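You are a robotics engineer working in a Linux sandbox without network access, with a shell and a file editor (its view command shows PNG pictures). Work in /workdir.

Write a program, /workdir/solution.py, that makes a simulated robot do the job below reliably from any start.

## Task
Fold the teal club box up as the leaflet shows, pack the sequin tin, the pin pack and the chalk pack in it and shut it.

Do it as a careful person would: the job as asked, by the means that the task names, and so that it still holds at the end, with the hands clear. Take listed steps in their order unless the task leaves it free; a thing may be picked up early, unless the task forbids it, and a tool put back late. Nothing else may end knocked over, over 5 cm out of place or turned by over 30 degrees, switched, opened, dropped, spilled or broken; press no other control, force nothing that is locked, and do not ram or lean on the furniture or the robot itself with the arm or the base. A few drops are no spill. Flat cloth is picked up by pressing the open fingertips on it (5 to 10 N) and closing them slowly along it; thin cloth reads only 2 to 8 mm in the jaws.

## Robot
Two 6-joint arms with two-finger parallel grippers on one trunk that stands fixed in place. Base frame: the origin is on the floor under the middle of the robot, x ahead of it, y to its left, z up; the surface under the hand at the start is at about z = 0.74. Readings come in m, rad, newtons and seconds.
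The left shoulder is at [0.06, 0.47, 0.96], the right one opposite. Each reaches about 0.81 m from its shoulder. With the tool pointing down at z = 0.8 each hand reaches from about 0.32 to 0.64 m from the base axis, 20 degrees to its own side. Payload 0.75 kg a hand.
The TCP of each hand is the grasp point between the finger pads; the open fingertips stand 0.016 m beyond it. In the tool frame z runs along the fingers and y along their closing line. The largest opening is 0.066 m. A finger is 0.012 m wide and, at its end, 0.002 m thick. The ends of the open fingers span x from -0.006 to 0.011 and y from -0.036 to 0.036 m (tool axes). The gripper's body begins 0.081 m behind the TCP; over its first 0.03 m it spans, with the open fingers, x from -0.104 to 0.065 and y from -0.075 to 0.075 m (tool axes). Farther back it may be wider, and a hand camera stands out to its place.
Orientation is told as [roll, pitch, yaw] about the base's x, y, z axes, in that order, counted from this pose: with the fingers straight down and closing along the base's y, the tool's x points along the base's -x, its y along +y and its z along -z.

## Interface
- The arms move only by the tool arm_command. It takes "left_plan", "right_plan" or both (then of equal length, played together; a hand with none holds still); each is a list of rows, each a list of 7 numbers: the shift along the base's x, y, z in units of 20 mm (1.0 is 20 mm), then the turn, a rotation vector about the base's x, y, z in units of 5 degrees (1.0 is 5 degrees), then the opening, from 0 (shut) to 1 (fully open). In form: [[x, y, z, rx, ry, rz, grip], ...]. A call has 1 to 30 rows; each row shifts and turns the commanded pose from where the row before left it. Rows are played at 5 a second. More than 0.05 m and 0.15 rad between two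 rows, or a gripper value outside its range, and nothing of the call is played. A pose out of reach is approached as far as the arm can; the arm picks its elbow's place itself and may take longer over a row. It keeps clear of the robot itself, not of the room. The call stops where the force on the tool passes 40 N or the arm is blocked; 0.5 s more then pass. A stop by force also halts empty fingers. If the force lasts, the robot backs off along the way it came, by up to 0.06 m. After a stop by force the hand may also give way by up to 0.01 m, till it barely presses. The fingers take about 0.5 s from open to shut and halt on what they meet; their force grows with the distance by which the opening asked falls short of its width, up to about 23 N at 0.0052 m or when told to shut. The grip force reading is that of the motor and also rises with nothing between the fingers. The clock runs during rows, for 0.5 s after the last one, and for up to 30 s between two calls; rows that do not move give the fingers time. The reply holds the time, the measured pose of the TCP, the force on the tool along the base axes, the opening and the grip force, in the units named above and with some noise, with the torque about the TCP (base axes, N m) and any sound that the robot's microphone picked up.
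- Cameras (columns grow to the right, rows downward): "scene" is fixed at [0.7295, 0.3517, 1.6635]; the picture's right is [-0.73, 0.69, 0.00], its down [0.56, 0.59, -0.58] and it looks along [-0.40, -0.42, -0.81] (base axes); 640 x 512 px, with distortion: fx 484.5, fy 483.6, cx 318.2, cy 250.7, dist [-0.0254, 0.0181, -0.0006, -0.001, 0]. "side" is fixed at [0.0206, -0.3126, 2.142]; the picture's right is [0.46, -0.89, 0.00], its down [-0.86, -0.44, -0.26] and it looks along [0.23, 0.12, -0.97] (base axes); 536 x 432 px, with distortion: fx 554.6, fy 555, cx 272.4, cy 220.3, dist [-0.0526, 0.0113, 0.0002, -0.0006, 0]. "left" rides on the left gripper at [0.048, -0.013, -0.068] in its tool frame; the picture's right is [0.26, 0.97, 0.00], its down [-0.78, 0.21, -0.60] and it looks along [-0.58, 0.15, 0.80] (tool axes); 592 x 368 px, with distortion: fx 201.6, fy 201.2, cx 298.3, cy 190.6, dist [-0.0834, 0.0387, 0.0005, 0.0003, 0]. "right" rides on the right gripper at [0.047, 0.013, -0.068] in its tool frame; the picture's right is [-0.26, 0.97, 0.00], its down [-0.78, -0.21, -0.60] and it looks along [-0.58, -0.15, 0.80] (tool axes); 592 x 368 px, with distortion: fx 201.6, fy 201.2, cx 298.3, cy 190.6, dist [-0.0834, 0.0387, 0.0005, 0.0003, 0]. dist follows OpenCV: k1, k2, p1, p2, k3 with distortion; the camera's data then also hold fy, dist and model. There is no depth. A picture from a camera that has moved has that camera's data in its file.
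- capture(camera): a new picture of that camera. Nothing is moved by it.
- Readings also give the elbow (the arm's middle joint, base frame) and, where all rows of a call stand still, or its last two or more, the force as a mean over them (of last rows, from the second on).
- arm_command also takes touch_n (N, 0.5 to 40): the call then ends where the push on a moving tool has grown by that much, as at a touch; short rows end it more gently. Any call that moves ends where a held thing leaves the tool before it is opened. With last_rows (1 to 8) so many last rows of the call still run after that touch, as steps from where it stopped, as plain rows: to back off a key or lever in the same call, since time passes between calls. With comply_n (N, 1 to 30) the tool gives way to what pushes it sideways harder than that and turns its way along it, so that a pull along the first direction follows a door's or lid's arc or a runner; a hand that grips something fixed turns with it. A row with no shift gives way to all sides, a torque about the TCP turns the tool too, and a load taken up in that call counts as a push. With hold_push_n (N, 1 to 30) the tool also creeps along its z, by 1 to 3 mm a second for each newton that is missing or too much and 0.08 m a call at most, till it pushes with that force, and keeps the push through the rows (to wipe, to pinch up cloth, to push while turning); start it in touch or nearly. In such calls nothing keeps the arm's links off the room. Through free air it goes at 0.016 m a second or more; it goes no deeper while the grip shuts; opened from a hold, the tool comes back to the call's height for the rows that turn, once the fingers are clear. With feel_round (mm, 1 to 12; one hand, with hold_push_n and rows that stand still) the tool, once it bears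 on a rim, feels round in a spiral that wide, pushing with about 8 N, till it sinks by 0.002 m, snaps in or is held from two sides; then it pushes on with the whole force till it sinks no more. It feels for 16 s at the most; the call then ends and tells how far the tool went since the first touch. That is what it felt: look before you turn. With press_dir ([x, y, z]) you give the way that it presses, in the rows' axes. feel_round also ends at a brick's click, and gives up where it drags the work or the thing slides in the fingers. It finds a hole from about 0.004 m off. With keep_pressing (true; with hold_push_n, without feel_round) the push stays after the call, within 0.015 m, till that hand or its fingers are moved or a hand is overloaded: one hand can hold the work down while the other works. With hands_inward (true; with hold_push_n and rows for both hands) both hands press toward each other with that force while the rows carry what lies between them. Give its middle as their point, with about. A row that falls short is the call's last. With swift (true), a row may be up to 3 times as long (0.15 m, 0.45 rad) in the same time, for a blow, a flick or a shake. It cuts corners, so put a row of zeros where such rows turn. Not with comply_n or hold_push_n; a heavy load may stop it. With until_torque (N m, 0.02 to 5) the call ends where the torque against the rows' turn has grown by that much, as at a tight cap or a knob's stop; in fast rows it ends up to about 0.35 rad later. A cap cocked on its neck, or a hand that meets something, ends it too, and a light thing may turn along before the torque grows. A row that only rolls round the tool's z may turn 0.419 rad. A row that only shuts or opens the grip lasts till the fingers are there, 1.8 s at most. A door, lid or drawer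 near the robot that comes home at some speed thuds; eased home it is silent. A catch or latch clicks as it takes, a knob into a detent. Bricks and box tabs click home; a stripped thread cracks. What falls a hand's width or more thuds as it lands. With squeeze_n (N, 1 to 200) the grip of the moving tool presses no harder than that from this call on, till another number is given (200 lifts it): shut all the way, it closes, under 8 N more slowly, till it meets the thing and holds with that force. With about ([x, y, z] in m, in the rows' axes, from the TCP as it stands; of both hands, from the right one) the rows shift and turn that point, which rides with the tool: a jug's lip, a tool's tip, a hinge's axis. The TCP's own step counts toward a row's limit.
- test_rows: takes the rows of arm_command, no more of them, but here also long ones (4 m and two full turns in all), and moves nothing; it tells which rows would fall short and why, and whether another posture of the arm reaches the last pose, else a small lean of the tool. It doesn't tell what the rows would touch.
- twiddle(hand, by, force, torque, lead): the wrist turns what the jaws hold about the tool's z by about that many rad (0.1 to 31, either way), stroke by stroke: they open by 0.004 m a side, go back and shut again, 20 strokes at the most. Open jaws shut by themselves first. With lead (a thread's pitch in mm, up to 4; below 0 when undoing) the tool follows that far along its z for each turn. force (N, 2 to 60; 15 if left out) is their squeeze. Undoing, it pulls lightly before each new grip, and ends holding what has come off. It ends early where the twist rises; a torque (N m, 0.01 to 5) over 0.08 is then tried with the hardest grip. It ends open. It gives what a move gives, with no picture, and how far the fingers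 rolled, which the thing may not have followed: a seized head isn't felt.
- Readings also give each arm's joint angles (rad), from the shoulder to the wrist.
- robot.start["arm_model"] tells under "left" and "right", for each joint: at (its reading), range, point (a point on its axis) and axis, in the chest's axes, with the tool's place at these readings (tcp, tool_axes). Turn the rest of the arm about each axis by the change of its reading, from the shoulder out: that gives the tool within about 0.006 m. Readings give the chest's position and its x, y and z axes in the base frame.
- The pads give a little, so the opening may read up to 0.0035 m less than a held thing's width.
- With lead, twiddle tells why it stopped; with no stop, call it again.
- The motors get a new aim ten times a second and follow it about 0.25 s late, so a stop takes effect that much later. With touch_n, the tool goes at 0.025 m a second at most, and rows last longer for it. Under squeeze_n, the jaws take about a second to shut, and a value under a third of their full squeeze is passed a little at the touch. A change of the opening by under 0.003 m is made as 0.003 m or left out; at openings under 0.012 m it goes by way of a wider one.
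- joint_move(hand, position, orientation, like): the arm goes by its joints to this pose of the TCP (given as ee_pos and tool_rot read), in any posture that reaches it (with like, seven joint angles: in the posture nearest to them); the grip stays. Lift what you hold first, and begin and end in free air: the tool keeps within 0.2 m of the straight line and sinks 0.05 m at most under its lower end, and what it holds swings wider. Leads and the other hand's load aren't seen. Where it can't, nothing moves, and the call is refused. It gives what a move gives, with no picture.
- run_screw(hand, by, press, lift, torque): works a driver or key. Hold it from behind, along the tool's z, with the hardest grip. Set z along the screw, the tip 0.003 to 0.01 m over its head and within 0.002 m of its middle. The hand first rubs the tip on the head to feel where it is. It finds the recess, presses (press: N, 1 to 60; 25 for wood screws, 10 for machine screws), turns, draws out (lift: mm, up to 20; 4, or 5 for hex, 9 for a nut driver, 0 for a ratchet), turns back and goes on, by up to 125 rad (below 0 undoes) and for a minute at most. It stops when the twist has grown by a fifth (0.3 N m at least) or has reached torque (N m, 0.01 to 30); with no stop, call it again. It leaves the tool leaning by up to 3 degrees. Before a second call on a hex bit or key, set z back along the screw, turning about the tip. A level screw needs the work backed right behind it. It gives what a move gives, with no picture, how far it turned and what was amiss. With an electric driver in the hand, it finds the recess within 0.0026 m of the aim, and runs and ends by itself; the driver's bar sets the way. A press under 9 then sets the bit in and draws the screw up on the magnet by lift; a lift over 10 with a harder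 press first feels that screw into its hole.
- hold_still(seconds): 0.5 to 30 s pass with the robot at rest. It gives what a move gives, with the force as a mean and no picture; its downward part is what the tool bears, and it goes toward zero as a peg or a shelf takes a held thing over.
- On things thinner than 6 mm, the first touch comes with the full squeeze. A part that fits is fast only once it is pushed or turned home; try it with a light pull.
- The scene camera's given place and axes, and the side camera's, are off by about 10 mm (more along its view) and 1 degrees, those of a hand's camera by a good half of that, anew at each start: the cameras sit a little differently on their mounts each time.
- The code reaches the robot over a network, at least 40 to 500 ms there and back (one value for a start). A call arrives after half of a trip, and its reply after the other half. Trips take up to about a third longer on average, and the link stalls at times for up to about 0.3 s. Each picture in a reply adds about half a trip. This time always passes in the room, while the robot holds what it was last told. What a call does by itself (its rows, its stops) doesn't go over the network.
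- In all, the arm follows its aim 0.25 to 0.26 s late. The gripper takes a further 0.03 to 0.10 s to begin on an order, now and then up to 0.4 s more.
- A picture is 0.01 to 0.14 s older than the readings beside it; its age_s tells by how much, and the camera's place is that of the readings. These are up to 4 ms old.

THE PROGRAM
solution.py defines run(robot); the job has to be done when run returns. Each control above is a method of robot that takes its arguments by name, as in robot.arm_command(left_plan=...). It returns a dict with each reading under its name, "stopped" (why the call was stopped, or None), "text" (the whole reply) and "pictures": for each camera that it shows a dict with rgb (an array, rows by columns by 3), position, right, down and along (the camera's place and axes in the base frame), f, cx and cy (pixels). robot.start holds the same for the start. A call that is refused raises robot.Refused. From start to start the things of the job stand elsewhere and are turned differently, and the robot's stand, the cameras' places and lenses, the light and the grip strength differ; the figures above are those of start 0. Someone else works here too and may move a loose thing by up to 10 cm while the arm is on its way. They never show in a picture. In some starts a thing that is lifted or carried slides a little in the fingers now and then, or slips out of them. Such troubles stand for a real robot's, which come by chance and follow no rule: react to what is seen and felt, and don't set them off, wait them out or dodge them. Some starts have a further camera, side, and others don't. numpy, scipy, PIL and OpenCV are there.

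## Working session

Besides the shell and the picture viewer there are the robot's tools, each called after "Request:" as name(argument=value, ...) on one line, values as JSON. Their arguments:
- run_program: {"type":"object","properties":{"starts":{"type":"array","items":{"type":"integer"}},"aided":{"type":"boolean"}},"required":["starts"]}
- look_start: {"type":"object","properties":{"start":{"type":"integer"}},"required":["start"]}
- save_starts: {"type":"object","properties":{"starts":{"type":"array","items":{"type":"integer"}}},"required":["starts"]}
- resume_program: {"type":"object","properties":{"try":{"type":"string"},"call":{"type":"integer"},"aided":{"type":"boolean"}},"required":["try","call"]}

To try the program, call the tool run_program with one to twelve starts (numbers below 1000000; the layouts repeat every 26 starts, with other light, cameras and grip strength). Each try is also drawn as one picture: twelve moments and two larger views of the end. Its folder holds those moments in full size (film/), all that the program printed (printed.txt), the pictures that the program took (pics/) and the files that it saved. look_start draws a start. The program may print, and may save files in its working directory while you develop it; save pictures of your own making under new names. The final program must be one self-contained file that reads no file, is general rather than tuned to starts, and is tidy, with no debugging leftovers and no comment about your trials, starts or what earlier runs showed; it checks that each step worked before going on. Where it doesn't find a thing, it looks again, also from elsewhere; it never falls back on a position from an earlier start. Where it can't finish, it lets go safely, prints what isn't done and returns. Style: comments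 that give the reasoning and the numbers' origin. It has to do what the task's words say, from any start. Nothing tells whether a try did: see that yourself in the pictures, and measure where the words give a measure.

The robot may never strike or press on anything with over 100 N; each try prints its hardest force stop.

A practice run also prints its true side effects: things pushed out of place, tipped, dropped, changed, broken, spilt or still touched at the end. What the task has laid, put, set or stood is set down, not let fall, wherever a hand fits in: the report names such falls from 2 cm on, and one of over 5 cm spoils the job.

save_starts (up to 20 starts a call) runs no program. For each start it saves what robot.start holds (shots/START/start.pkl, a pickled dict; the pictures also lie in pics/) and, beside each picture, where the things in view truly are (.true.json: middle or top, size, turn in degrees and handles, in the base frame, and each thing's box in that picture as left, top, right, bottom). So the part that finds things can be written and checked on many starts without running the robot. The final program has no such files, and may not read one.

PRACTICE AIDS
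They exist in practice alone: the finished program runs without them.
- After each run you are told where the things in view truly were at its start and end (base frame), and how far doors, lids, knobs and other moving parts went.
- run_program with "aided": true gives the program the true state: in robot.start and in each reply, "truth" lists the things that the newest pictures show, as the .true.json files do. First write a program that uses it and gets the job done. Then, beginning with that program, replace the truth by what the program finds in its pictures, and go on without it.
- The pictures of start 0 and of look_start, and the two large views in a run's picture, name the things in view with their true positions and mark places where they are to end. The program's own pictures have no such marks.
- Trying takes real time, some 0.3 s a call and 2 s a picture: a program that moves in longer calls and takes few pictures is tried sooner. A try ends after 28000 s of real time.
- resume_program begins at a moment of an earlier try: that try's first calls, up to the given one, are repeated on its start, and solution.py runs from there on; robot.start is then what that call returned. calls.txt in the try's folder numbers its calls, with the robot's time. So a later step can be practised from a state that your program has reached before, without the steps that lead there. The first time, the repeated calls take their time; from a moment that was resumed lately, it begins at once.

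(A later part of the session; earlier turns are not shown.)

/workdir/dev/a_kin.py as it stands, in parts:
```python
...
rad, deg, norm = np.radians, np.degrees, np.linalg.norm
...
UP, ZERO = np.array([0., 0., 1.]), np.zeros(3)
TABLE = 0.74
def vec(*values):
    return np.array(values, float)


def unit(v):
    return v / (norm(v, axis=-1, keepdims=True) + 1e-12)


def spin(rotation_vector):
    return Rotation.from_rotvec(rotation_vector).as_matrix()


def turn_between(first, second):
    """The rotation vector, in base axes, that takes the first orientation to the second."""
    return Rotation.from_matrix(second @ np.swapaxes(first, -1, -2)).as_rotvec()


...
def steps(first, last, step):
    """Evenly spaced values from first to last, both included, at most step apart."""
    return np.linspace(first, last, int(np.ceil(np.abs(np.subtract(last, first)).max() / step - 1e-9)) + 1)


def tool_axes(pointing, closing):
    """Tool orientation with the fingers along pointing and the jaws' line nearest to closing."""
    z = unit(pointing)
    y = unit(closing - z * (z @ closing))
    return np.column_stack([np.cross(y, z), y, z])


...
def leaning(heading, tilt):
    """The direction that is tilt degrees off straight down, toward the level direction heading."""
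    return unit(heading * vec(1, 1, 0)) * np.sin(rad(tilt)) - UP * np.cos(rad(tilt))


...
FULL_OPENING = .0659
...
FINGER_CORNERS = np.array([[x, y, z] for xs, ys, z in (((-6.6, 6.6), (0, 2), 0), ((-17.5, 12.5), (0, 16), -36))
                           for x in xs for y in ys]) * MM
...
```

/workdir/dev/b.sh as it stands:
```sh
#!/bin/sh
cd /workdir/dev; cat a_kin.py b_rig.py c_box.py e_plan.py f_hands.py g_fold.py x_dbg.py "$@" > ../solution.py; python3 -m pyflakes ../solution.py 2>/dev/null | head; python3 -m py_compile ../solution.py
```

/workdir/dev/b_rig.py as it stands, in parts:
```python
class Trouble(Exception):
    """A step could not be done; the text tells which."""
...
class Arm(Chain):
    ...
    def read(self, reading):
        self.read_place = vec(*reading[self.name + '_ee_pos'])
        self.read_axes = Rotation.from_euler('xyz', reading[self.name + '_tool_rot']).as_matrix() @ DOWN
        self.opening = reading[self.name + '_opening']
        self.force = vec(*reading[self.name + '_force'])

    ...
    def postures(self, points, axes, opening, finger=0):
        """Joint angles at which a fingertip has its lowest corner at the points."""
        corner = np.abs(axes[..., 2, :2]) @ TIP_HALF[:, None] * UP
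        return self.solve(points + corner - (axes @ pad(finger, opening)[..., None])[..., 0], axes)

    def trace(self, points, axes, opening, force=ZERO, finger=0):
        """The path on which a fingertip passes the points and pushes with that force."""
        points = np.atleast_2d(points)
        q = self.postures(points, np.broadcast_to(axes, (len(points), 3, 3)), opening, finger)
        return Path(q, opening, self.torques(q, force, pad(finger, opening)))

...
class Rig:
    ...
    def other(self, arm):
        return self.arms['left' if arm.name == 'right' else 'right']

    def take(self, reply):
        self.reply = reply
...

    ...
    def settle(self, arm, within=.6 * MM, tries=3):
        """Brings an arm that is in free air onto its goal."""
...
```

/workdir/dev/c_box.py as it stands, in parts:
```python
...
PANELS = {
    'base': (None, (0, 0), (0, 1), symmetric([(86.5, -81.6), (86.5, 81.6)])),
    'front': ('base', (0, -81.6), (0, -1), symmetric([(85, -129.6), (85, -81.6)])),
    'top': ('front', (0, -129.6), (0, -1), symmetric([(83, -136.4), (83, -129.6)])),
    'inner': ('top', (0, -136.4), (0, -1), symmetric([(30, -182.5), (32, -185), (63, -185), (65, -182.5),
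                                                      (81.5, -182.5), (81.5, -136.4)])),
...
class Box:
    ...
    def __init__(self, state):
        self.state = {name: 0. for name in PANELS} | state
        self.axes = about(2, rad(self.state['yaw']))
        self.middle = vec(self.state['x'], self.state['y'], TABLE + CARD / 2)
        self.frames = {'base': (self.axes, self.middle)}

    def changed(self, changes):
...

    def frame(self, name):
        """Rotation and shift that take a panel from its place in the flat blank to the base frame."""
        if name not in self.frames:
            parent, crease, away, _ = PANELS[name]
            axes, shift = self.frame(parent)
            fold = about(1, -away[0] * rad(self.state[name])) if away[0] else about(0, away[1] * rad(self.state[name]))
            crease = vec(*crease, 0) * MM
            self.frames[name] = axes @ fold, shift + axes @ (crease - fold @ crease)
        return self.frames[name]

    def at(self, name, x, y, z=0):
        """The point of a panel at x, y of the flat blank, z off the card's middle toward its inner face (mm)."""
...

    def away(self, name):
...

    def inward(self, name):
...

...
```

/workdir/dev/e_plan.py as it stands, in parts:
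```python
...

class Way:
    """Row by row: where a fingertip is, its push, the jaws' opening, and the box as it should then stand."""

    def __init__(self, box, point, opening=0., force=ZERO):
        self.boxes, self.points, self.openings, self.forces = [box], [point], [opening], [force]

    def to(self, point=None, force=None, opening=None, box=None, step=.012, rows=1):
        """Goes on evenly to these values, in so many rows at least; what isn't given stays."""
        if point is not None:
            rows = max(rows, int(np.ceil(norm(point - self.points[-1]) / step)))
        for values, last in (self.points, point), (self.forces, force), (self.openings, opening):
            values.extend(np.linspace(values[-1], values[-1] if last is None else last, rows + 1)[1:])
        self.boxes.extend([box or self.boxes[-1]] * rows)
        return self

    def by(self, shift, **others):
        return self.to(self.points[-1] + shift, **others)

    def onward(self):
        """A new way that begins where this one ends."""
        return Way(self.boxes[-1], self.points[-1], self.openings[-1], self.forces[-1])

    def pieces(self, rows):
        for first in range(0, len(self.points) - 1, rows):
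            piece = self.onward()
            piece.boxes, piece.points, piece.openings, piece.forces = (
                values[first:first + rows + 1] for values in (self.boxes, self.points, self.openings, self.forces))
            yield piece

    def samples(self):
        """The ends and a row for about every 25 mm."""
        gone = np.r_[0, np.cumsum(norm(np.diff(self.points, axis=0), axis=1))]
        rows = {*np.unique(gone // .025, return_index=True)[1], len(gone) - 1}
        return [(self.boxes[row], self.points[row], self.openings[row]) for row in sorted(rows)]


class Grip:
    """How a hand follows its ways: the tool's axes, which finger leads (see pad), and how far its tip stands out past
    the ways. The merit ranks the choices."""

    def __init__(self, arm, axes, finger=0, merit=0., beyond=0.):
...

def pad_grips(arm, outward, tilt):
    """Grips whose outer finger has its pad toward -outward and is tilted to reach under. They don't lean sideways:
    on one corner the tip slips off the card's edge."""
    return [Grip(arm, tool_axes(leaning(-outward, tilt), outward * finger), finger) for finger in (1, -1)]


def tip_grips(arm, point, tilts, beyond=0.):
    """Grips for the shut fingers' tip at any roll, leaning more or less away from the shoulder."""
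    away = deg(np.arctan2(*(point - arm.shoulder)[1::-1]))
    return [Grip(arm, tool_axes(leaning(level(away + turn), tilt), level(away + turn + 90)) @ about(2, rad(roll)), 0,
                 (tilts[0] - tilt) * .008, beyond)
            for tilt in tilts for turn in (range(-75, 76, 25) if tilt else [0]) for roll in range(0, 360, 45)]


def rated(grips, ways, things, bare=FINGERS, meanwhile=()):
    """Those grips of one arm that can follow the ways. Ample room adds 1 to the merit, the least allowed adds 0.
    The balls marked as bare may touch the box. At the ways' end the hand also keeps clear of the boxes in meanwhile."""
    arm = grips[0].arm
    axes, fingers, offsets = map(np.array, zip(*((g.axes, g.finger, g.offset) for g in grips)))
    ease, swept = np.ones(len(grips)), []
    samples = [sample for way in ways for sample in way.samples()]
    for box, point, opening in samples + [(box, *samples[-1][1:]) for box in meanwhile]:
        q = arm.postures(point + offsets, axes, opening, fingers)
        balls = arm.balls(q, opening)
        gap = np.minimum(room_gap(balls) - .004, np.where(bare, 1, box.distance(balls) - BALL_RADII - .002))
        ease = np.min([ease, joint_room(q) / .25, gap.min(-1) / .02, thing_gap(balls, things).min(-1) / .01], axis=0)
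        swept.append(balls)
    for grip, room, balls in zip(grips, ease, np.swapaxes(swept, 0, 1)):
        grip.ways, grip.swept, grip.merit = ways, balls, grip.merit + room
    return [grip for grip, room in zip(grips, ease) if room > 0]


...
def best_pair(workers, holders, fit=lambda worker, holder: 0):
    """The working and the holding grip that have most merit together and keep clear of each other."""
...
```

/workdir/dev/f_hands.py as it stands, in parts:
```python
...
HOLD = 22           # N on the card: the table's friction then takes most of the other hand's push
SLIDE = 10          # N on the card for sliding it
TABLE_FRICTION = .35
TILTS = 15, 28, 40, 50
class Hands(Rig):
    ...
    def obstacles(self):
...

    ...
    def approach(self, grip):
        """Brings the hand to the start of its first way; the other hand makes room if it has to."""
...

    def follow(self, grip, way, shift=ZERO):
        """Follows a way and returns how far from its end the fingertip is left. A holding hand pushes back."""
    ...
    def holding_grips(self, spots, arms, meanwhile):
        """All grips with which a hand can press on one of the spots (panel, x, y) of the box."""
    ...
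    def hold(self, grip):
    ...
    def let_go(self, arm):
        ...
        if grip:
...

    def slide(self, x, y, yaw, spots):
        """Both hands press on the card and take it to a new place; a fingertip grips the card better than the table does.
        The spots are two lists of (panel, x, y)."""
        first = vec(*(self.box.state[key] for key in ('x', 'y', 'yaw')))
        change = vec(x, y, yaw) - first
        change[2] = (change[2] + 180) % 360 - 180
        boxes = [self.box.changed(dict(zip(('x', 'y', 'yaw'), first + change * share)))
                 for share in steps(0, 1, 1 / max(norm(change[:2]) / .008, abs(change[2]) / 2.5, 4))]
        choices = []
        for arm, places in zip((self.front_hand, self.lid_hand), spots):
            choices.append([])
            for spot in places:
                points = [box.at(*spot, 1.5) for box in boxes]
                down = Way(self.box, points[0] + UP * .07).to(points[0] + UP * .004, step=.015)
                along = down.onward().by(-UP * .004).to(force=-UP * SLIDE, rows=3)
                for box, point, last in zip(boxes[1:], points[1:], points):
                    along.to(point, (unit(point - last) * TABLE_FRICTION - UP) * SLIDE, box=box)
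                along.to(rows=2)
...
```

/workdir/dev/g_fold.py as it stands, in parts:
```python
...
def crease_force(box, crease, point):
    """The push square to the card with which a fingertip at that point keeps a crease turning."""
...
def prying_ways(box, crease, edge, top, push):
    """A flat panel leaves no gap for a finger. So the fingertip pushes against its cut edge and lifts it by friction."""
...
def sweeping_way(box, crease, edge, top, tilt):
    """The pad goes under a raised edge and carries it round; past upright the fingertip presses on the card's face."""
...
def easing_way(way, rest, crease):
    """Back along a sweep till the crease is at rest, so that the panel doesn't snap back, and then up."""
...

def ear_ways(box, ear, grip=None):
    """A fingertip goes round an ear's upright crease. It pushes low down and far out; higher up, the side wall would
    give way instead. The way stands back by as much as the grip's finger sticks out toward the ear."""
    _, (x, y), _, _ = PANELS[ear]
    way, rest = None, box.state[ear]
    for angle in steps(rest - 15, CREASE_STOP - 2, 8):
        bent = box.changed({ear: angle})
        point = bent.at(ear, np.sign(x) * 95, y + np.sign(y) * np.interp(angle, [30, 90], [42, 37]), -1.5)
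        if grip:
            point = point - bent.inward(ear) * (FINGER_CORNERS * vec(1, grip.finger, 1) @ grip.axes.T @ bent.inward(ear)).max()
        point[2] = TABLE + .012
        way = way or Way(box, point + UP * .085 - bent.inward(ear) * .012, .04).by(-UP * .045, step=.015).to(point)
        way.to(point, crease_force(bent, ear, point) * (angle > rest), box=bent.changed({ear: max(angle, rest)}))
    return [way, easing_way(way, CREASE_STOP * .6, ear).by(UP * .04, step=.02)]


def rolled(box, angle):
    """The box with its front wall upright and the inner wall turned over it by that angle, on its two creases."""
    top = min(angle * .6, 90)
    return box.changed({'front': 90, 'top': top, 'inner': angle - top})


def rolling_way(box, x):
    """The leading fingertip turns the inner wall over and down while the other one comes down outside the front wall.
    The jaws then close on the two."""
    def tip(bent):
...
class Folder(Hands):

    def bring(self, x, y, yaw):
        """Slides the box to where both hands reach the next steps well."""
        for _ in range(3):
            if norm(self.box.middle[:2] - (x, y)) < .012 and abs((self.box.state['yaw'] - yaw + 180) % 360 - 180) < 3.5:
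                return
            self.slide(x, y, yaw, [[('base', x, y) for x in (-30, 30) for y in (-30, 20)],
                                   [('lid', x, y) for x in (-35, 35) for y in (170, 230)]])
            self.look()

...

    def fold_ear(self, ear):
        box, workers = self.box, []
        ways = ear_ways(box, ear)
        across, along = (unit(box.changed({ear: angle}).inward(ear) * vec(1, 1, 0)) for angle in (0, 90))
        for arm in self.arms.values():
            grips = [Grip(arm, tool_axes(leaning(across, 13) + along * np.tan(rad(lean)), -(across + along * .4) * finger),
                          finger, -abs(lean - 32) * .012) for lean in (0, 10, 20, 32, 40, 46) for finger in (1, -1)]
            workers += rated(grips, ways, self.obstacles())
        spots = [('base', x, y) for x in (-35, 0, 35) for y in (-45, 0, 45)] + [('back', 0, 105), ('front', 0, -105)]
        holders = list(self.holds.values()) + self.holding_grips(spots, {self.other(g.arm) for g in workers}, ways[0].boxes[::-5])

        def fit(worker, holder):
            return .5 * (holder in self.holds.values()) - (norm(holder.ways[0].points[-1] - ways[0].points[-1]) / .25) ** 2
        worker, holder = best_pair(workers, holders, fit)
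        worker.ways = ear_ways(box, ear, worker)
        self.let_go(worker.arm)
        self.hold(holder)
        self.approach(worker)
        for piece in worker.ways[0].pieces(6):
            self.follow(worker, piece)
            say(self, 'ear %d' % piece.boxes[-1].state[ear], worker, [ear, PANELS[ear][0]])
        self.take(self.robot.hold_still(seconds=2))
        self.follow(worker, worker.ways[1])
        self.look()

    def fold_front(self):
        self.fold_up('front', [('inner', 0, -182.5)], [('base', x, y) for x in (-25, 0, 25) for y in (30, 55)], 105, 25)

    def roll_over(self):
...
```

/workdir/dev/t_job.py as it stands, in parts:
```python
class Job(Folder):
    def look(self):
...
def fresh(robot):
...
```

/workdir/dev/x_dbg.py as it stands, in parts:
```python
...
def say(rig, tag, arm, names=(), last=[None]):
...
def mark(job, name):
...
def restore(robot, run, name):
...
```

```bash
cd /workdir/dev
python3 - <<'E'
s=open('e_plan.py').read()
a=s.index('class Way:'); b=s.index('def pad_grips')
s=s[:a]+'''class Way:
    """Row by row: where a fingertip is, its push, the jaws' opening, how far the hand has turned (a rotation vector),
    and the box as it should then stand."""

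    def __init__(self, box, point, opening=0., force=ZERO, turn=ZERO):
        self.columns = [box], [point], [opening], [force], [turn]
        self.boxes, self.points, self.openings, self.forces, self.turns = self.columns

    def to(self, point=None, force=None, opening=None, box=None, turn=None, step=.012, rows=1):
        """Goes on evenly to these values, in so many rows at least; what isn't given stays."""
        if point is not None:
            rows = max(rows, int(np.ceil(norm(point - self.points[-1]) / step)))
        for values, last in zip(self.columns[1:], (point, opening, force, turn)):
            values.extend(np.linspace(values[-1], values[-1] if last is None else last, rows + 1)[1:])
        self.boxes.extend([box or self.boxes[-1]] * rows)
        return self

    def by(self, shift, **others):
        return self.to(self.points[-1] + shift, **others)

    def onward(self):
        """A new way that begins where this one ends."""
        return Way(*(values[-1] for values in self.columns))

    def pieces(self, rows):
        for first in range(0, len(self.points) - 1, rows):
            piece = self.onward()
            for part, values in zip(piece.columns, self.columns):
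                part[:] = values[first:first + rows + 1]
            yield piece

    def samples(self):
        """The ends and a row for about every 25 mm or 15 degrees."""
        moves = norm(np.diff(self.points, axis=0), axis=1) / .025 + norm(np.diff(self.turns, axis=0), axis=1) / rad(15)
        rows = {*np.unique(np.r_[0, np.cumsum(moves)] // 1, return_index=True)[1], len(moves)}
        return [(self.boxes[row], self.points[row], self.openings[row], self.turns[row]) for row in sorted(rows)]


class Grip:
    """How a hand follows its ways: the tool's axes and which finger leads (see pad). The merit ranks the choices."""

    def __init__(self, arm, axes, finger=0, merit=0.):
        self.arm, self.axes, self.finger, self.merit = arm, axes, finger, merit
        self.ways, self.swept = [], None

    def path(self, way, shift=ZERO):
        return self.arm.trace(np.array(way.points) + shift, spin(np.array(way.turns)) @ self.axes, np.array(way.openings),
                              np.array(way.forces), self.finger)

    def tip(self):
        return self.arm.tip(self.finger)


'''+s[b:]
s=s.replace("def tip_grips(arm, point, tilts, beyond=0.):","def tip_grips(arm, point, tilts):").replace("(tilts[0] - tilt) * .008, beyond)","(tilts[0] - tilt) * .008)")
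s=s.replace("axes, fingers, offsets = map(np.array, zip(*((g.axes, g.finger, g.offset) for g in grips)))","axes, fingers = np.array([grip.axes for grip in grips]), np.array([grip.finger for grip in grips])")
s=s.replace("for box, point, opening in samples +","for box, point, opening, turn in samples +").replace("q = arm.postures(point + offsets, axes, opening, fingers)","q = arm.postures(point, spin(turn) @ axes, opening, fingers)")
s=s.replace('''def tip_grips(''','''def wall_grips(arm, across, leans):
    """Grips that take an upright wall between the jaws, leaning along it."""
    return [Grip(arm, tool_axes(leaning(np.cross(across, UP), lean), across * way), 0, -abs(lean) * .008)
            for lean in leans for way in (1, -1)]


def tip_grips(''')
open('e_plan.py','w').write(s)

s=open('f_hands.py').read()
s=s.replace("SLIDE = 10 ","SLIDE = 14 ").replace("TABLE_FRICTION = .35","TABLE_FRICTION = .44")
a=s.index("    def slide(")
s=s[:a]+'''    def underway(self, pose):
        """The box at every 8 mm or 2.5 degrees of its way to a pose (x, y, yaw)."""
        first = self.box.pose
        change = self.box.change_to(pose)
        return [self.box.changed(dict(zip(('x', 'y', 'yaw'), first + change * share)))
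                for share in steps(0, 1, 1 / max(norm(change[:2]) / .008, abs(change[2]) / 2.5, 4))]

    def shift(self, pose):
        """One hand takes a side wall between its jaws and moves the box by it."""
        boxes, grips = self.underway(pose), []
        for sign, wall in (1, 'right side'), (-1, 'left side'):
            for y in (-35, 0, 35):
                points = [box.at(wall, sign * 110, y) for box in boxes]
                down = Way(self.box, points[0] + UP * .07, .03).to(points[0])
                along = down.onward().to(opening=0., rows=4)
                for box, point in zip(boxes[1:], points[1:]):
                    along.to(point, box=box, turn=turn_between(self.box.axes, box.axes))
                up = along.onward().to(rows=2).to(opening=.03, rows=3).by(UP * .07, step=.02)
                for arm in self.arms.values():
                    grips += rated(wall_grips(arm, self.box.axes[:, 0], range(-40, 41, 10)), [down, along, up], self.obstacles())
        if not grips:
            raise Trouble('no hand reaches a side wall to move the box')
        grip = max(grips, key=lambda grip: grip.merit)
        for arm in self.arms.values():
            self.let_go(arm)
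        self.approach(grip)
        for way in grip.ways:
            self.follow(grip, way)
            say(self, 'shift', grip, ['right side', 'left side'])
        self.box = boxes[-1]

    def slide(self, pose, spots):
        """Both hands press on the card and take it to a new place; a fingertip grips the card better than the table does.
        The spots are two lists of (panel, x, y)."""
        boxes = self.underway(pose)
'''+s[s.index("        choices = []\n"):]
open('f_hands.py','w').write(s)

s=open('c_box.py').read()
s=s.replace('''        self.frames = {'base': (self.axes, self.middle)}
''','''        self.pose = vec(*self.middle[:2], self.state['yaw'])
        self.frames = {'base': (self.axes, self.middle)}
''').replace('''    def frame(self, name):''','''    def change_to(self, pose):
        change = pose - self.pose
        return vec(*change[:2], (change[2] + 180) % 360 - 180)

    def frame(self, name):''')
open('c_box.py','w').write(s)

s=open('g_fold.py').read()
a=s.index("def ear_ways"); b=s.index("def rolled")
s=s[:a]+'''def ear_ways(box, ear, grip=None):
    """A fingertip goes round an ear's upright crease and back. It pushes low down and far out, and sinks all the while:
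    higher up, or rising, it would turn the side wall instead. The way stands back by as much as the grip's finger
    sticks out toward the ear."""
    _, (x, y), _, _ = PANELS[ear]
    rest, top = box.state[ear], 144

    def tip(angle, height):
        bent = box.changed({ear: angle})
        point = bent.at(ear, np.sign(x) * 95, y + np.sign(y) * np.interp(angle, [30, 90], [42, 37]), -1.5)
        if grip:
            point = point - bent.inward(ear) * (FINGER_CORNERS * vec(1, grip.finger, 1) @ grip.axes.T @ bent.inward(ear)).max()
        return vec(*point[:2], TABLE + height)

    way = Way(box, tip(rest - 30, .09), .04).by(-UP * .04, step=.015).to(tip(rest - 15, .016))
    for angle in steps(rest - 8, top, 8):
        point, bent = tip(angle, np.interp(angle, [70, top], [.016, .012])), box.changed({ear: angle})
        way.to(point, crease_force(bent, ear, point) * (angle > rest), box=box.changed({ear: max(angle, rest)}))
    back = way.onward()
    for angle in steps(top, 50, 20)[1:]:
        back.to(tip(angle, np.interp(angle, [80, top], [.007, .012])), ZERO, box=box.changed({ear: max(angle, 80)}), step=.02)
    return [way, back.by(UP * .08, step=.02)]


'''+s[b:]
a=s.index("    def bring("); b=s.index("    def fold_ear(")
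s=s[:a]+'''    def bring(self, pose):
        """Takes the box to where both hands reach the next steps well."""
        for _ in range(3):
            change = self.box.change_to(pose)
            if norm(change[:2]) < .012 and abs(change[2]) < 3.5:
                return
            if min(self.box.state['left side'], self.box.state['right side']) > 60:
                self.shift(pose)
            else:
                self.slide(pose, [[('base', x, y) for x in (-30, 30) for y in (-30, 20)],
                                  [('lid', x, y) for x in (-35, 35) for y in (170, 230)]])
            self.look()

    def plan_fold(self, crease, edges, spots, top, pried):
        box, tilt = self.box, 8
        out, workers = box.changed({crease: 0}).away(crease), []
        for edge in edges:
            sweep = sweeping_way(box.changed({pried: 14}), crease, edge, top, tilt)
            ways = prying_ways(box, pried, edge, 40, 13) + [sweep, easing_way(sweep, top * .6, crease)]
            for arm in self.arms.values():
                workers += rated(pad_grips(arm, out, tilt), ways, self.obstacles())

        def fit(worker, holder):
            # A hold that is out of line with the push lets the blank turn.
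            across = abs(np.cross(worker.ways[0].points[-1] - holder.ways[0].points[-1], out)[2])
            return -(across / .06) ** 2
        return workers and best_pair(workers, self.holding_grips(spots, {self.other(g.arm) for g in workers}, sweep.boxes[::-8]), fit)

    def fold_up(self, crease, edges, spots, top, pried=None, press=0):
        worker, holder = self.plan_fold(crease, edges, spots, top, pried or crease)
        down, touch, lift, off, sweep, ease = worker.ways
        out = self.box.changed({crease: 0}).away(crease)
        names = [crease] + ['top', 'inner'] * (crease == 'front')
        self.let_go(worker.arm)
        self.hold(holder)
        for attempt in range(3):
            self.approach(worker)
            self.follow(worker, down)
            self.settle(worker.arm)
            miss = self.follow(worker, touch)
            say(self, 'touch', worker, names)
            if norm(miss) < .015:
                miss = self.follow(worker, lift)
                say(self, 'lift', worker, names)
            if miss @ out > -.02:
                break
            self.follow(worker, Way(self.box, worker.tip(), FULL_OPENING).by(UP * .06))
        else:
            raise Trouble('slipped')
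        shift = (holder.arm.tip() - holder.place) * vec(1, 1, 0)
        self.follow(worker, off, shift)
        say(self, 'off', worker, names)
        self.follow(worker, sweep.to(force=sweep.forces[-1] + unit(sweep.forces[-1]) * press, rows=3), shift)
        self.take(self.robot.hold_still(seconds=4))
        say(self, 'dwell', worker, names)
        self.follow(worker, ease, shift)
        self.look()

    def fold_side(self, side):
        sign = 1 if side == 'right' else -1
        self.fold_up(side + ' side', [(side + ' side', 134.5 * sign, y) for y in (-55, -28, 0, 28, 55)],
                     [('base', x * sign, y) for x in (-45, -10) for y in (-50, -25, 0, 25, 50)], 152, press=6)

'''+s[b:]
s=s.replace("for y in (30, 55)], 105, 25)","for y in (30, 55)], 100, 'top')")
s=s.replace('''        for piece in worker.ways[0].pieces(6):
            self.follow(worker, piece)
            say(self, 'ear %d' % piece.boxes[-1].state[ear], worker, [ear, PANELS[ear][0]])
        self.take(self.robot.hold_still(seconds=2))
''','''        self.follow(worker, worker.ways[0])
        self.take(self.robot.hold_still(seconds=2))
        say(self, 'ear', worker, [ear, PANELS[ear][0]])
''')
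open('g_fold.py','w').write(s)
E
cat > t5.py <<'E'
def main(robot):
    job = fresh(robot)
    job.bring(vec(.408,-.06,-12))
    job.fold_side('right'); job.fold_side('left')
    mark(job,'sides')
    job.bring(vec(.40,-.065,1))
    mark(job,'p2')
    for e in ('right back ear','left back ear','right front ear','left front ear'): job.fold_ear(e)
    mark(job,'ears')
    job.fold_front()
    mark(job,'front')
    job.roll_over()
    mark(job,'rolled')
E
./b.sh t_job.py t5.py; grep -n "rim = box.at(\*edge" g_fold.py; sed -n '/^def sweeping_way/,/return way/p' g_fold.py
```

```text
def sweeping_way(box, crease, edge, top, tilt):
    """The pad goes under a raised edge and carries it round; past upright the fingertip presses on the card's face."""
    rest, out = box.state[crease], box.changed({crease: 0}).away(crease)
    rim, down = box.at(*edge, -1.5), leaning(-out, tilt)
    under = min(rim[2] - TABLE - MM, .014)
    way = Way(box, rim + out * .01 + UP * .015, FULL_OPENING).to(rim + out * .008 + down * under, step=.008)
    way.to(rim + down * under, step=.003)
    for angle in steps(rest, top, 4.5 * .048 / norm(rim - box.at(crease, *PANELS[crease][1]))):
        bent = box.changed({crease: angle})
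        rim = bent.at(*edge, -1.5)
        point = rim + (down if angle < 90 - tilt else -bent.away(crease)) * np.interp(angle, [50, 80], [under, .014])
        turning = crease_force(bent, crease, rim if angle < 90 - tilt else point)
        way.to(point, turning - bent.away(crease) * norm(turning) * np.interp(angle, [20, 60], [1.5, 0]), box=bent)
    return way
```

Request:
run_program(starts=[23], aided=true)

```text
start 23: the program ran to its end; ended at 384 s after 136 calls; force stops 1, the hardest at 43 N; side effects: club box is still touched; club box inner is still touched; picture: runs/033_start23/film.png
truly, at the start (base frame, m): teal club box middle [0.392, -0.147, 0.741], turned -6.0 degrees; sequin tin middle [0.557, -0.383, 0.75], turned -59.0 degrees; teal club box inside top [0.392, -0.145, 0.743], turned -6.0 degrees; pin pack middle [0.311, -0.419, 0.75], turned -86.0 degrees; chalk pack middle [0.303, 0.243, 0.749], turned -34.0 degrees; teal club box left lid wing middle [0.313, 0.071, 0.741], turned to 0.0 degrees (shut 90.0, open 0.0); teal club box left back ear middle [0.293, -0.031, 0.741], turned to 0.0 degrees (shut 90.0, open 0.0); teal club box lid middle [0.413, 0.058, 0.741], turned to 0.0 degrees (shut 90.0, open 0.0); teal club box back wall middle [0.403, -0.042, 0.741], turned to -0.0 degrees (shut 90.0, open 0.0); teal club box inner wall middle [0.376, -0.306, 0.741], turned to 0.0 degrees (shut 90.0, open 0.0); teal club box left side middle [0.282, -0.136, 0.741], turned to 0.0 degrees (shut 90.0, open 0.0); teal club box lid flap middle [0.423, 0.154, 0.741], turned to 0.0 degrees (shut 90.0, open 0.0); teal club box wall top middle [0.378, -0.28, 0.741], turned to -0.0 degrees (shut 90.0, open 0.0); teal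 club box front wall middle [0.381, -0.252, 0.741], turned to -0.0 degrees (shut 90.0, open 0.0); teal club box right front ear middle [0.491, -0.265, 0.741], turned to -0.0 degrees (shut 90.0, open 0.0); teal club box right lid wing middle [0.513, 0.051, 0.741], turned to 0.0 degrees (shut 90.0, open 0.0)
truly, at the end (base frame, m): teal club box middle [0.398, -0.066, 0.741], turned -3.0 degrees; sequin tin middle [0.557, -0.383, 0.75], turned -59.0 degrees; teal club box inside top [0.399, -0.065, 0.743], turned -3.0 degrees; pin pack middle [0.311, -0.419, 0.75], turned -86.0 degrees; chalk pack middle [0.301, 0.246, 0.749], turned -34.0 degrees; teal club box wall top middle [0.394, -0.135, 0.789], turned to 74.9 degrees (shut 90.0, open 0.0); teal club box inner wall middle [0.396, -0.108, 0.786], turned to 11.0 degrees (shut 90.0, open 0.0); teal club box front wall middle [0.394, -0.143, 0.765], turned to 101.7 degrees (shut 90.0, open 0.0); teal club box back wall middle [0.405, 0.039, 0.742], turned to 0.0 degrees (shut 90.0, open 0.0); teal club box left back ear middle [0.333, 0.02, 0.773], turned to 80.9 degrees (shut 90.0, open 0.0); teal club box left front ear middle [0.309, -0.112, 0.767], turned to 162.3 degrees (shut 90.0, open 0.0); teal club box left side middle [0.303, -0.061, 0.764], turned to 69.1 degrees (shut 90.0, open 0.0); teal club box right back ear middle [0.514, 0.032, 0.749], turned to 0.1 degrees (shut 90.0, open 0.0); teal club box right side middle [0.508, -0.073, 0.749], turned to 17.8 degrees (shut 90.0, open 0.0); teal club box right front ear middle [0.501, -0.18, 0.749], turned to 0.0 degrees (shut 90.0, open 0.0); teal club box lid middle [0.41, 0.14, 0.742], turned to -0.0 degrees (shut 90.0, open 0.0)
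truly, parts that move: teal club box left lid wing turns from 90 (shut) to 0 (open) degrees: 0 at the start, 0 to 0.1 on the way, 0.1 at the end; teal club box left back ear turns from 90 (shut) to 0 (open) degrees: 0 at the start, -29.5 to 144.3 on the way, 80.9 at the end; teal club box lid turns from 90 (shut) to 0 (open) degrees: 0 at the start, -0.1 to 0 on the way, -0 at the end; teal club box back wall turns from 90 (shut) to 0 (open) degrees: -0 at the start, -0 to 0.1 on the way, 0 at the end; teal club box inner wall turns from 90 (shut) to 0 (open) degrees: 0 at the start, -0.4 to 18.5 on the way, 11 at the end; teal club box left side turns from 90 (shut) to 0 (open) degrees: 0 at the start, 0 to 147.2 on the way, 69.1 at the end; teal club box lid flap turns from 90 (shut) to 0 (open) degrees: 0 at the start, 0 to 0.1 on the way, 0.1 at the end; teal club box wall top turns from 90 (shut) to 0 (open) degrees: -0 at the start, -0.5 to 76.5 on the way, 74.9 at the end
```

```bash
cd /workdir; cat runs/033_start23/out.txt
```

```text
box 392 -147 -5.9 | 
pair 20 702 2.0 right 1.0 1.0 51.81
slide 26s r tip -33.8 -24.9 2.5 | miss 4.1 -6.2 -0.5 | F 1 -9 16 |  | box 412.9 -70.7 -9.1 0.0
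slide 26s l tip -31.7 184.8 3.2 | miss 1.2 3.5 0.2 | F -1 -5 14 | 
box 413 -70 -9.4 | 
pair 3 1259 0.98 right 0.63 0.6 44.19
hold 44s l tip -46.2 -25.7 2.4 | miss -1.2 -0.6 -0.6 | F -1 2 21 | 
touch 55s r tip 134.7 -56.1 0.0 | miss 0.2 -1.4 0.0 | F 10 -3 2 | 0.0
lift 60s r tip 83.1 -33.9 13.4 | miss -44.2 18.9 -17.5 | F 1 1 -0 | 0.2 | box 410.2 -70.4 -10.2 0.0
touch 71s r tip 134.7 -51.6 -0.1 | miss -2.8 1.8 -0.0 | F 11 -1 2 | 0.1
lift 75s r tip 123.4 -51.5 31.5 | miss -4.3 1.8 0.3 | F 9 -3 4 | 41.5
off 77s r tip 163.9 -36.8 31.7 | miss -1.5 1.8 0.6 | F -2 -2 -0 | 17.1
dwell 95s r tip 58.2 -33.3 8.5 | miss -22.0 6.3 -10.1 | F -0 -0 -0 | 17.9
box 409 -70 -10.1 | right side 18
pair 14 2012 1.06 left 0.99 0.48 36.87
hold 112s r tip 44.5 24.0 1.0 | miss -0.5 -1.0 -2.0 | F 1 1 20 | 
touch 123s l tip -135.4 58.5 0.5 | miss -0.5 3.6 0.6 | F -16 4 -0 | 0.0
lift 127s l tip -130.0 58.1 23.0 | miss -5.3 3.7 -8.1 | F -13 0 2 | 27.8
off 129s l tip -140.9 55.1 32.6 | miss 1.5 0.2 1.4 | F 2 -3 -1 | 8.8
dwell 147s l tip -60.1 55.0 20.6 | miss -2.4 0.6 1.9 | F -9 1 11 | 147.2
box 410 -70 -10.6 | right side 18 left side 86 left front ear -13 left back ear -13
=== mark sides call 51 150s
pair 20 638 2.0 right 1.0 1.0 74.6
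slide 171s r tip -31.4 -31.7 1.7 | miss -7.8 -1.3 -1.4 | F 2 -0 17 |  | box 397.0 -67.6 -5.7 0.0
slide 171s l tip -50.8 170.7 3.4 | miss 1.0 3.0 0.4 | F 6 0 14 | 
box 397 -67 -5.7 | right side 18 left side 86 left front ear -13 left back ear -13
pair 20 655 2.0 right 1.0 1.0 75.56
slide 181s r tip -29.8 -30.4 1.7 | miss -5.8 0.3 -1.4 | F -8 -1 15 | 
slide 181s l tip -46.7 171.0 3.2 | miss 2.5 3.1 0.2 | F 6 2 12 | 
box 398 -67 -4.1 | right side 18 left side 86 left front ear -13 left back ear -13
pair 20 656 2.0 right 1.0 1.0 75.76
slide 190s r tip -30.3 -30.5 1.8 | miss -5.4 0.3 -1.3 | F -7 2 12 |  | box 397.4 -66.4 -3.8 0.0
slide 190s l tip -44.4 170.1 3.4 | miss 2.1 2.0 0.4 | F 6 1 13 | 
box 398 -66 -3.4 | right side 18 left side 86 left front ear -13 left back ear -13
=== mark p2 call 71 192s
pair 5 1527 1.21 left 0.29 1.0 42.02
hold 198s r tip 36.0 -1.6 1.7 | miss 1.0 -1.6 -1.3 | F 0 -0 22 | 
ear 218s l tip 85.8 51.5 6.5 | miss -1.8 1.9 -5.5 | F -4 2 1 | 0.1 17.8
box 398 -66 -3.2 | right side 18 left side 86 left front ear -13 left back ear -13
pair 13 2038 1.48 left 0.74 0.9 40.16
hold 230s r tip -36.3 -46.2 1.4 | miss -1.3 -1.2 -1.6 | F 0 1 19 | 
ear 242s l tip -49.3 60.5 12.0 | miss -1.1 -0.4 0.0 | F 0 3 1 | 144.3 78.4
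box 398 -66 -3.2 | right side 18 left side 73 left front ear -13 left back ear 81
pair 12 826 1.74 right 1.0 0.82 42.55
hold 255s l tip 34.5 -1.6 2.5 | miss -0.7 -1.6 -0.5 | F 2 -3 18 | 
ear 268s r tip 85.3 -51.2 7.2 | miss -2.0 -0.3 -4.9 | F -2 -1 1 | 0.0 17.8
box 398 -66 -3.1 | right side 18 left side 73 left front ear -13 left back ear 81
pair 4 784 1.23 right 0.55 0.9 41.85
hold 279s l tip -0.2 43.7 2.2 | miss -0.2 -1.3 -0.8 | F 3 -2 23 | 
ear 291s r tip -55.5 -58.9 11.1 | miss -1.6 0.5 -0.9 | F -1 -4 2 | 154.8 71.8
box 397 -65 -3.1 | right side 18 left side 70 left front ear 87 left back ear 81
=== mark ears call 104 294s
pair 2 667 1.8 right 1.0 0.8 45.86
hold 306s l tip -2.0 54.9 2.8 | miss -1.6 -0.4 -0.2 | F -0 2 22 | 
touch 320s r tip -3.4 -180.0 0.9 | miss -3.7 2.1 0.9 | F -2 -15 2 | 0.0 -0.0 -0.0
lift 324s r tip -11.8 -147.5 35.5 | miss -11.6 22.6 1.3 | F -0 -0 0 | 0.7 -0.5 -0.4
touch 335s r tip -1.3 -180.0 0.8 | miss -1.8 1.7 0.8 | F -1 -14 0 | 0.6 -0.5 -0.4
lift 340s r tip -0.8 -167.3 34.9 | miss -1.1 3.4 0.6 | F -2 -11 5 | -0.0 24.8 18.5
off 341s r tip 2.4 -187.9 35.9 | miss 1.9 2.4 1.6 | F 3 1 -1 | -0.0 7.5 4.4
dwell 359s r tip -0.9 -53.2 84.9 | miss -0.1 1.7 1.0 | F 1 -2 1 | 95.6 17.4 11.5
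box 398 -66 -3.2 | front 53 top 10 inner 6 right side 18 left side 71 left front ear 87 left back ear 81
=== mark front call 126 363s
pair 2 647 2.3 right 1.0 0.8 57.42
roll 53 15 w50/50 371s r tip -0.6 -160.7 82.0 | miss -0.6 -0.8 -0.3 | F 1 -0 1 | 53.4 9.6 6.1 0.0 87.3 17.8 70.7
roll 45 15 w50/50 372s r tip -0.8 -138.3 65.1 | miss -0.8 -3.9 -0.4 | F -2 -2 1 | 55.8 9.9 6.3 0.0 87.3 17.8 70.7
roll 65 15 w50/50 374s r tip -2.3 -107.5 79.6 | miss -2.3 2.0 -0.0 | F -2 -2 -0 | 72.9 9.9 6.3 0.0 87.3 17.8 70.7
roll 85 15 w50/50 375s r tip -2.9 -80.5 83.4 | miss -2.9 0.9 -1.1 | F -2 -2 1 | 86.7 11.3 7.0 0.0 88.3 17.8 70.7
roll 90 29 w50/50 377s r tip -6.5 -59.8 80.7 | miss -6.5 7.0 -0.9 | F -0 -4 2 | 96.3 16.1 10.0 0.0 109.2 17.8 70.9
roll 90 56 w50/50 379s r tip -6.4 -49.7 69.9 | miss -6.4 5.0 -2.1 | F -1 -3 5 | 103.7 22.2 14.0 0.0 143.8 17.8 69.5
roll 90 84 w50/50 380s r tip -6.0 -42.4 56.5 | miss -6.0 5.7 -1.7 | F -3 0 8 | 105.0 46.8 16.7 0.0 145.6 17.8 68.0
roll 90 111 w41/40 382s r tip -5.9 -41.6 55.0 | miss -5.9 6.6 11.9 | F -8 -6 24 | 105.4 49.2 16.7 0.0 149.7 17.8 70.1
STOP stopped in row 4 (right hand): the force on the tool passed its limit at 43 N (the readings are from after the
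TROUBLE the right hand was stopped
```

```bash
cd /workdir/dev; cat > t6.py <<'E'
def push_side(job, side, top, dwell):
    sign=1 if side=='right' else -1; crease=side+' side'; box=job.box; out=box.axes[:,0]*sign
    p=lambda a: box.changed({crease:a}).at(crease,sign*125,20,-1.5)
    way=Way(box,p(box.state[crease]-15)+UP*.05,.03).by(-UP*.05).to(p(top),-out*3,step=.003)
    ws=[g for arm in job.arms.values() if arm not in job.holds for g in rated(pad_grips(arm,out,15),[way],[])]
    w=max(ws,key=lambda g:g.merit); job.approach(w); job.follow(w,way); job.take(job.robot.hold_still(seconds=dwell)); say(job,'pushed',w,[crease])
    job.follow(w,way.onward().to(p(60),ZERO,step=.004)); say(job,'back',w,[crease]); job.follow(w,Way(box,p(60),.03).by(UP*.05)); job.look()
def main(robot):
    job = restore(robot,'033_start23','p2'); L, R = job.arms['left'], job.arms['right']
    follow=job.follow
    def fine(grip,way,shift=ZERO):
        for piece in way.pieces(3):
            m=follow(grip,piece,shift)
            if piece.points[-1][2]<.80: say(job,'%d'%piece.boxes[-1].state['left back ear'],grip,['left back ear','left side'])
        return m
    job.follow=fine; job.fold_ear('left back ear'); del job.follow
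    push_side(job,'left',92,3); push_side(job,'left',100,3)
E
./b.sh t_job.py t6.py
```

```text
(no output)
```

Request:
resume_program(try="033_start23", call=71, aided=true)

```text
start 23: the program ran to its end; ended at 260 s after 31 calls; force stops 0; side effects: club box is still touched; picture: runs/034_start23/film.png
truly, at the start (base frame, m): teal club box middle [0.392, -0.147, 0.741], turned -6.0 degrees; sequin tin middle [0.557, -0.383, 0.75], turned -59.0 degrees; teal club box inside top [0.392, -0.145, 0.743], turned -6.0 degrees; pin pack middle [0.311, -0.419, 0.75], turned -86.0 degrees; chalk pack middle [0.303, 0.243, 0.749], turned -34.0 degrees; teal club box left lid wing middle [0.313, 0.071, 0.741], turned to 0.0 degrees (shut 90.0, open 0.0); teal club box left back ear middle [0.293, -0.031, 0.741], turned to 0.0 degrees (shut 90.0, open 0.0); teal club box lid middle [0.413, 0.058, 0.741], turned to 0.0 degrees (shut 90.0, open 0.0); teal club box back wall middle [0.403, -0.042, 0.741], turned to -0.0 degrees (shut 90.0, open 0.0); teal club box inner wall middle [0.376, -0.306, 0.741], turned to 0.0 degrees (shut 90.0, open 0.0); teal club box left side middle [0.282, -0.136, 0.741], turned to 0.0 degrees (shut 90.0, open 0.0); teal club box lid flap middle [0.423, 0.154, 0.741], turned to 0.0 degrees (shut 90.0, open 0.0); teal club box wall top middle [0.378, -0.28, 0.741], turned to -0.0 degrees (shut 90.0, open 0.0); teal club box front wall middle [0.381, -0.252, 0.741], turned to -0.0 degrees (shut 90.0, open 0.0); teal club box right front ear middle [0.491, -0.265, 0.741], turned to -0.0 degrees (shut 90.0, open 0.0); teal club box right lid wing middle [0.513, 0.051, 0.741], turned to 0.0 degrees (shut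 90.0, open 0.0)
truly, at the end (base frame, m): teal club box middle [0.398, -0.066, 0.741], turned -3.0 degrees; sequin tin middle [0.557, -0.383, 0.75], turned -59.0 degrees; teal club box inside top [0.398, -0.065, 0.743], turned -3.0 degrees; pin pack middle [0.311, -0.419, 0.75], turned -86.0 degrees; chalk pack middle [0.301, 0.245, 0.749], turned -34.0 degrees; teal club box front wall middle [0.392, -0.172, 0.742], turned to 0.0 degrees (shut 90.0, open 0.0); teal club box left side middle [0.31, -0.061, 0.766], turned to 86.0 degrees (shut 90.0, open 0.0); teal club box left front ear middle [0.298, -0.167, 0.765], turned to -12.8 degrees (shut 90.0, open 0.0); teal club box wall top middle [0.39, -0.199, 0.742], turned to -0.0 degrees (shut 90.0, open 0.0); teal club box left back ear middle [0.341, 0.02, 0.767], turned to 80.6 degrees (shut 90.0, open 0.0); teal club box inner wall middle [0.389, -0.226, 0.742], turned to -0.0 degrees (shut 90.0, open 0.0); teal club box right front ear middle [0.501, -0.18, 0.749], turned to 0.0 degrees (shut 90.0, open 0.0); teal club box right side middle [0.507, -0.073, 0.749], turned to 17.8 degrees (shut 90.0, open 0.0); teal club box back wall middle [0.404, 0.039, 0.741], turned to 0.0 degrees (shut 90.0, open 0.0); teal club box right back ear middle [0.513, 0.032, 0.749], turned to 0.1 degrees (shut 90.0, open 0.0); teal club box left lid wing middle [0.31, 0.148, 0.742], turned to 0.1 degrees (shut 90.0, open 0.0)
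truly, parts that move: teal club box left lid wing turns from 90 (shut) to 0 (open) degrees: 0 at the start, 0 to 0.1 on the way, 0.1 at the end; teal club box left back ear turns from 90 (shut) to 0 (open) degrees: 0 at the start, -29.5 to 143.6 on the way, 80.6 at the end; teal club box lid turns from 90 (shut) to 0 (open) degrees: 0 at the start, 0 to 0 on the way, -0 at the end; teal club box back wall turns from 90 (shut) to 0 (open) degrees: -0 at the start, -0 to -0 on the way, 0 at the end; teal club box inner wall turns from 90 (shut) to 0 (open) degrees: 0 at the start, 0 to 0 on the way, -0 at the end; teal club box left side turns from 90 (shut) to 0 (open) degrees: 0 at the start, 0 to 147.2 on the way, 86 at the end; teal club box lid flap turns from 90 (shut) to 0 (open) degrees: 0 at the start, 0 to 0.1 on the way, 0.1 at the end; teal club box wall top turns from 90 (shut) to 0 (open) degrees: -0 at the start, -0 to -0 on the way, -0 at the end
```

```bash
cd /workdir; cat runs/034_start23/out.txt
```

```text
pair 13 2038 1.48 left 0.74 0.9 40.25
hold 200s r tip -36.4 -46.5 1.4 | miss -1.4 -1.5 -1.6 | F 1 -1 20 |  | box 398.0 -66.2 -3.4 0.0
-12 208s l tip -127.8 96.3 50.1 | miss 0.5 -1.0 0.1 | F 1 -0 0 | -12.8 85.7
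-12 210s l tip -121.5 105.4 25.1 | miss -0.9 -1.0 0.6 | F -0 -1 1 | -12.8 85.7
-12 211s l tip -105.5 118.0 15.1 | miss -1.7 0.4 -0.9 | F -1 2 1 | -12.8 85.7
10 212s l tip -82.2 121.0 16.6 | miss -0.1 0.9 0.5 | F -3 1 1 | 13.0 85.7
34 214s l tip -67.2 114.8 15.6 | miss -1.0 0.3 -0.5 | F -3 4 1 | 36.3 87.6
57 215s l tip -57.6 105.0 15.7 | miss -0.8 0.9 -0.3 | F -2 2 0 | 59.4 87.6
81 217s l tip -51.7 91.5 15.2 | miss -0.5 0.3 -0.2 | F -2 4 1 | 83.5 87.6
104 218s l tip -50.4 78.3 13.4 | miss -1.3 0.6 -0.7 | F -2 4 1 | 107.6 87.8
128 219s l tip -47.0 70.8 12.2 | miss 0.9 2.3 -0.7 | F -1 6 2 | 130.9 86.6
144 221s l tip -48.9 61.5 11.7 | miss -0.7 0.6 -0.3 | F -2 4 2 | 143.6 79.4
ear 223s l tip -49.3 60.9 11.8 | miss -1.1 -0.0 -0.2 | F -2 3 0 | 143.5 78.5
87 225s l tip -50.0 85.6 10.2 | miss 0.6 -1.7 2.7 | F 1 -2 -1 | 92.4 72.9
80 226s l tip -57.6 102.5 31.7 | miss 1.7 -5.3 4.8 | F 1 -3 -1 | 80.6 72.9
box 398 -66 -3.4 | right side 18 left side 73 left front ear -13 left back ear 81
pushed 243s l tip -87.8 22.8 36.9 | miss -1.2 2.8 -3.1 | F -7 5 2 | 92.2
back 245s l tip -105.5 18.5 36.9 | miss 1.6 -1.5 2.8 | F 2 -5 -1 | 86.0
box 398 -66 -3.4 | right side 18 left side 86 left front ear -13 left back ear 81
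pushed 255s l tip -87.5 21.8 36.6 | miss -6.2 1.8 -3.0 | F -8 7 2 | 92.2
back 257s l tip -104.3 19.7 36.5 | miss 2.7 -0.3 2.5 | F 3 -5 -0 | 86.0
box 398 -66 -3.4 | right side 18 left side 86 left front ear -13 left back ear 81
```

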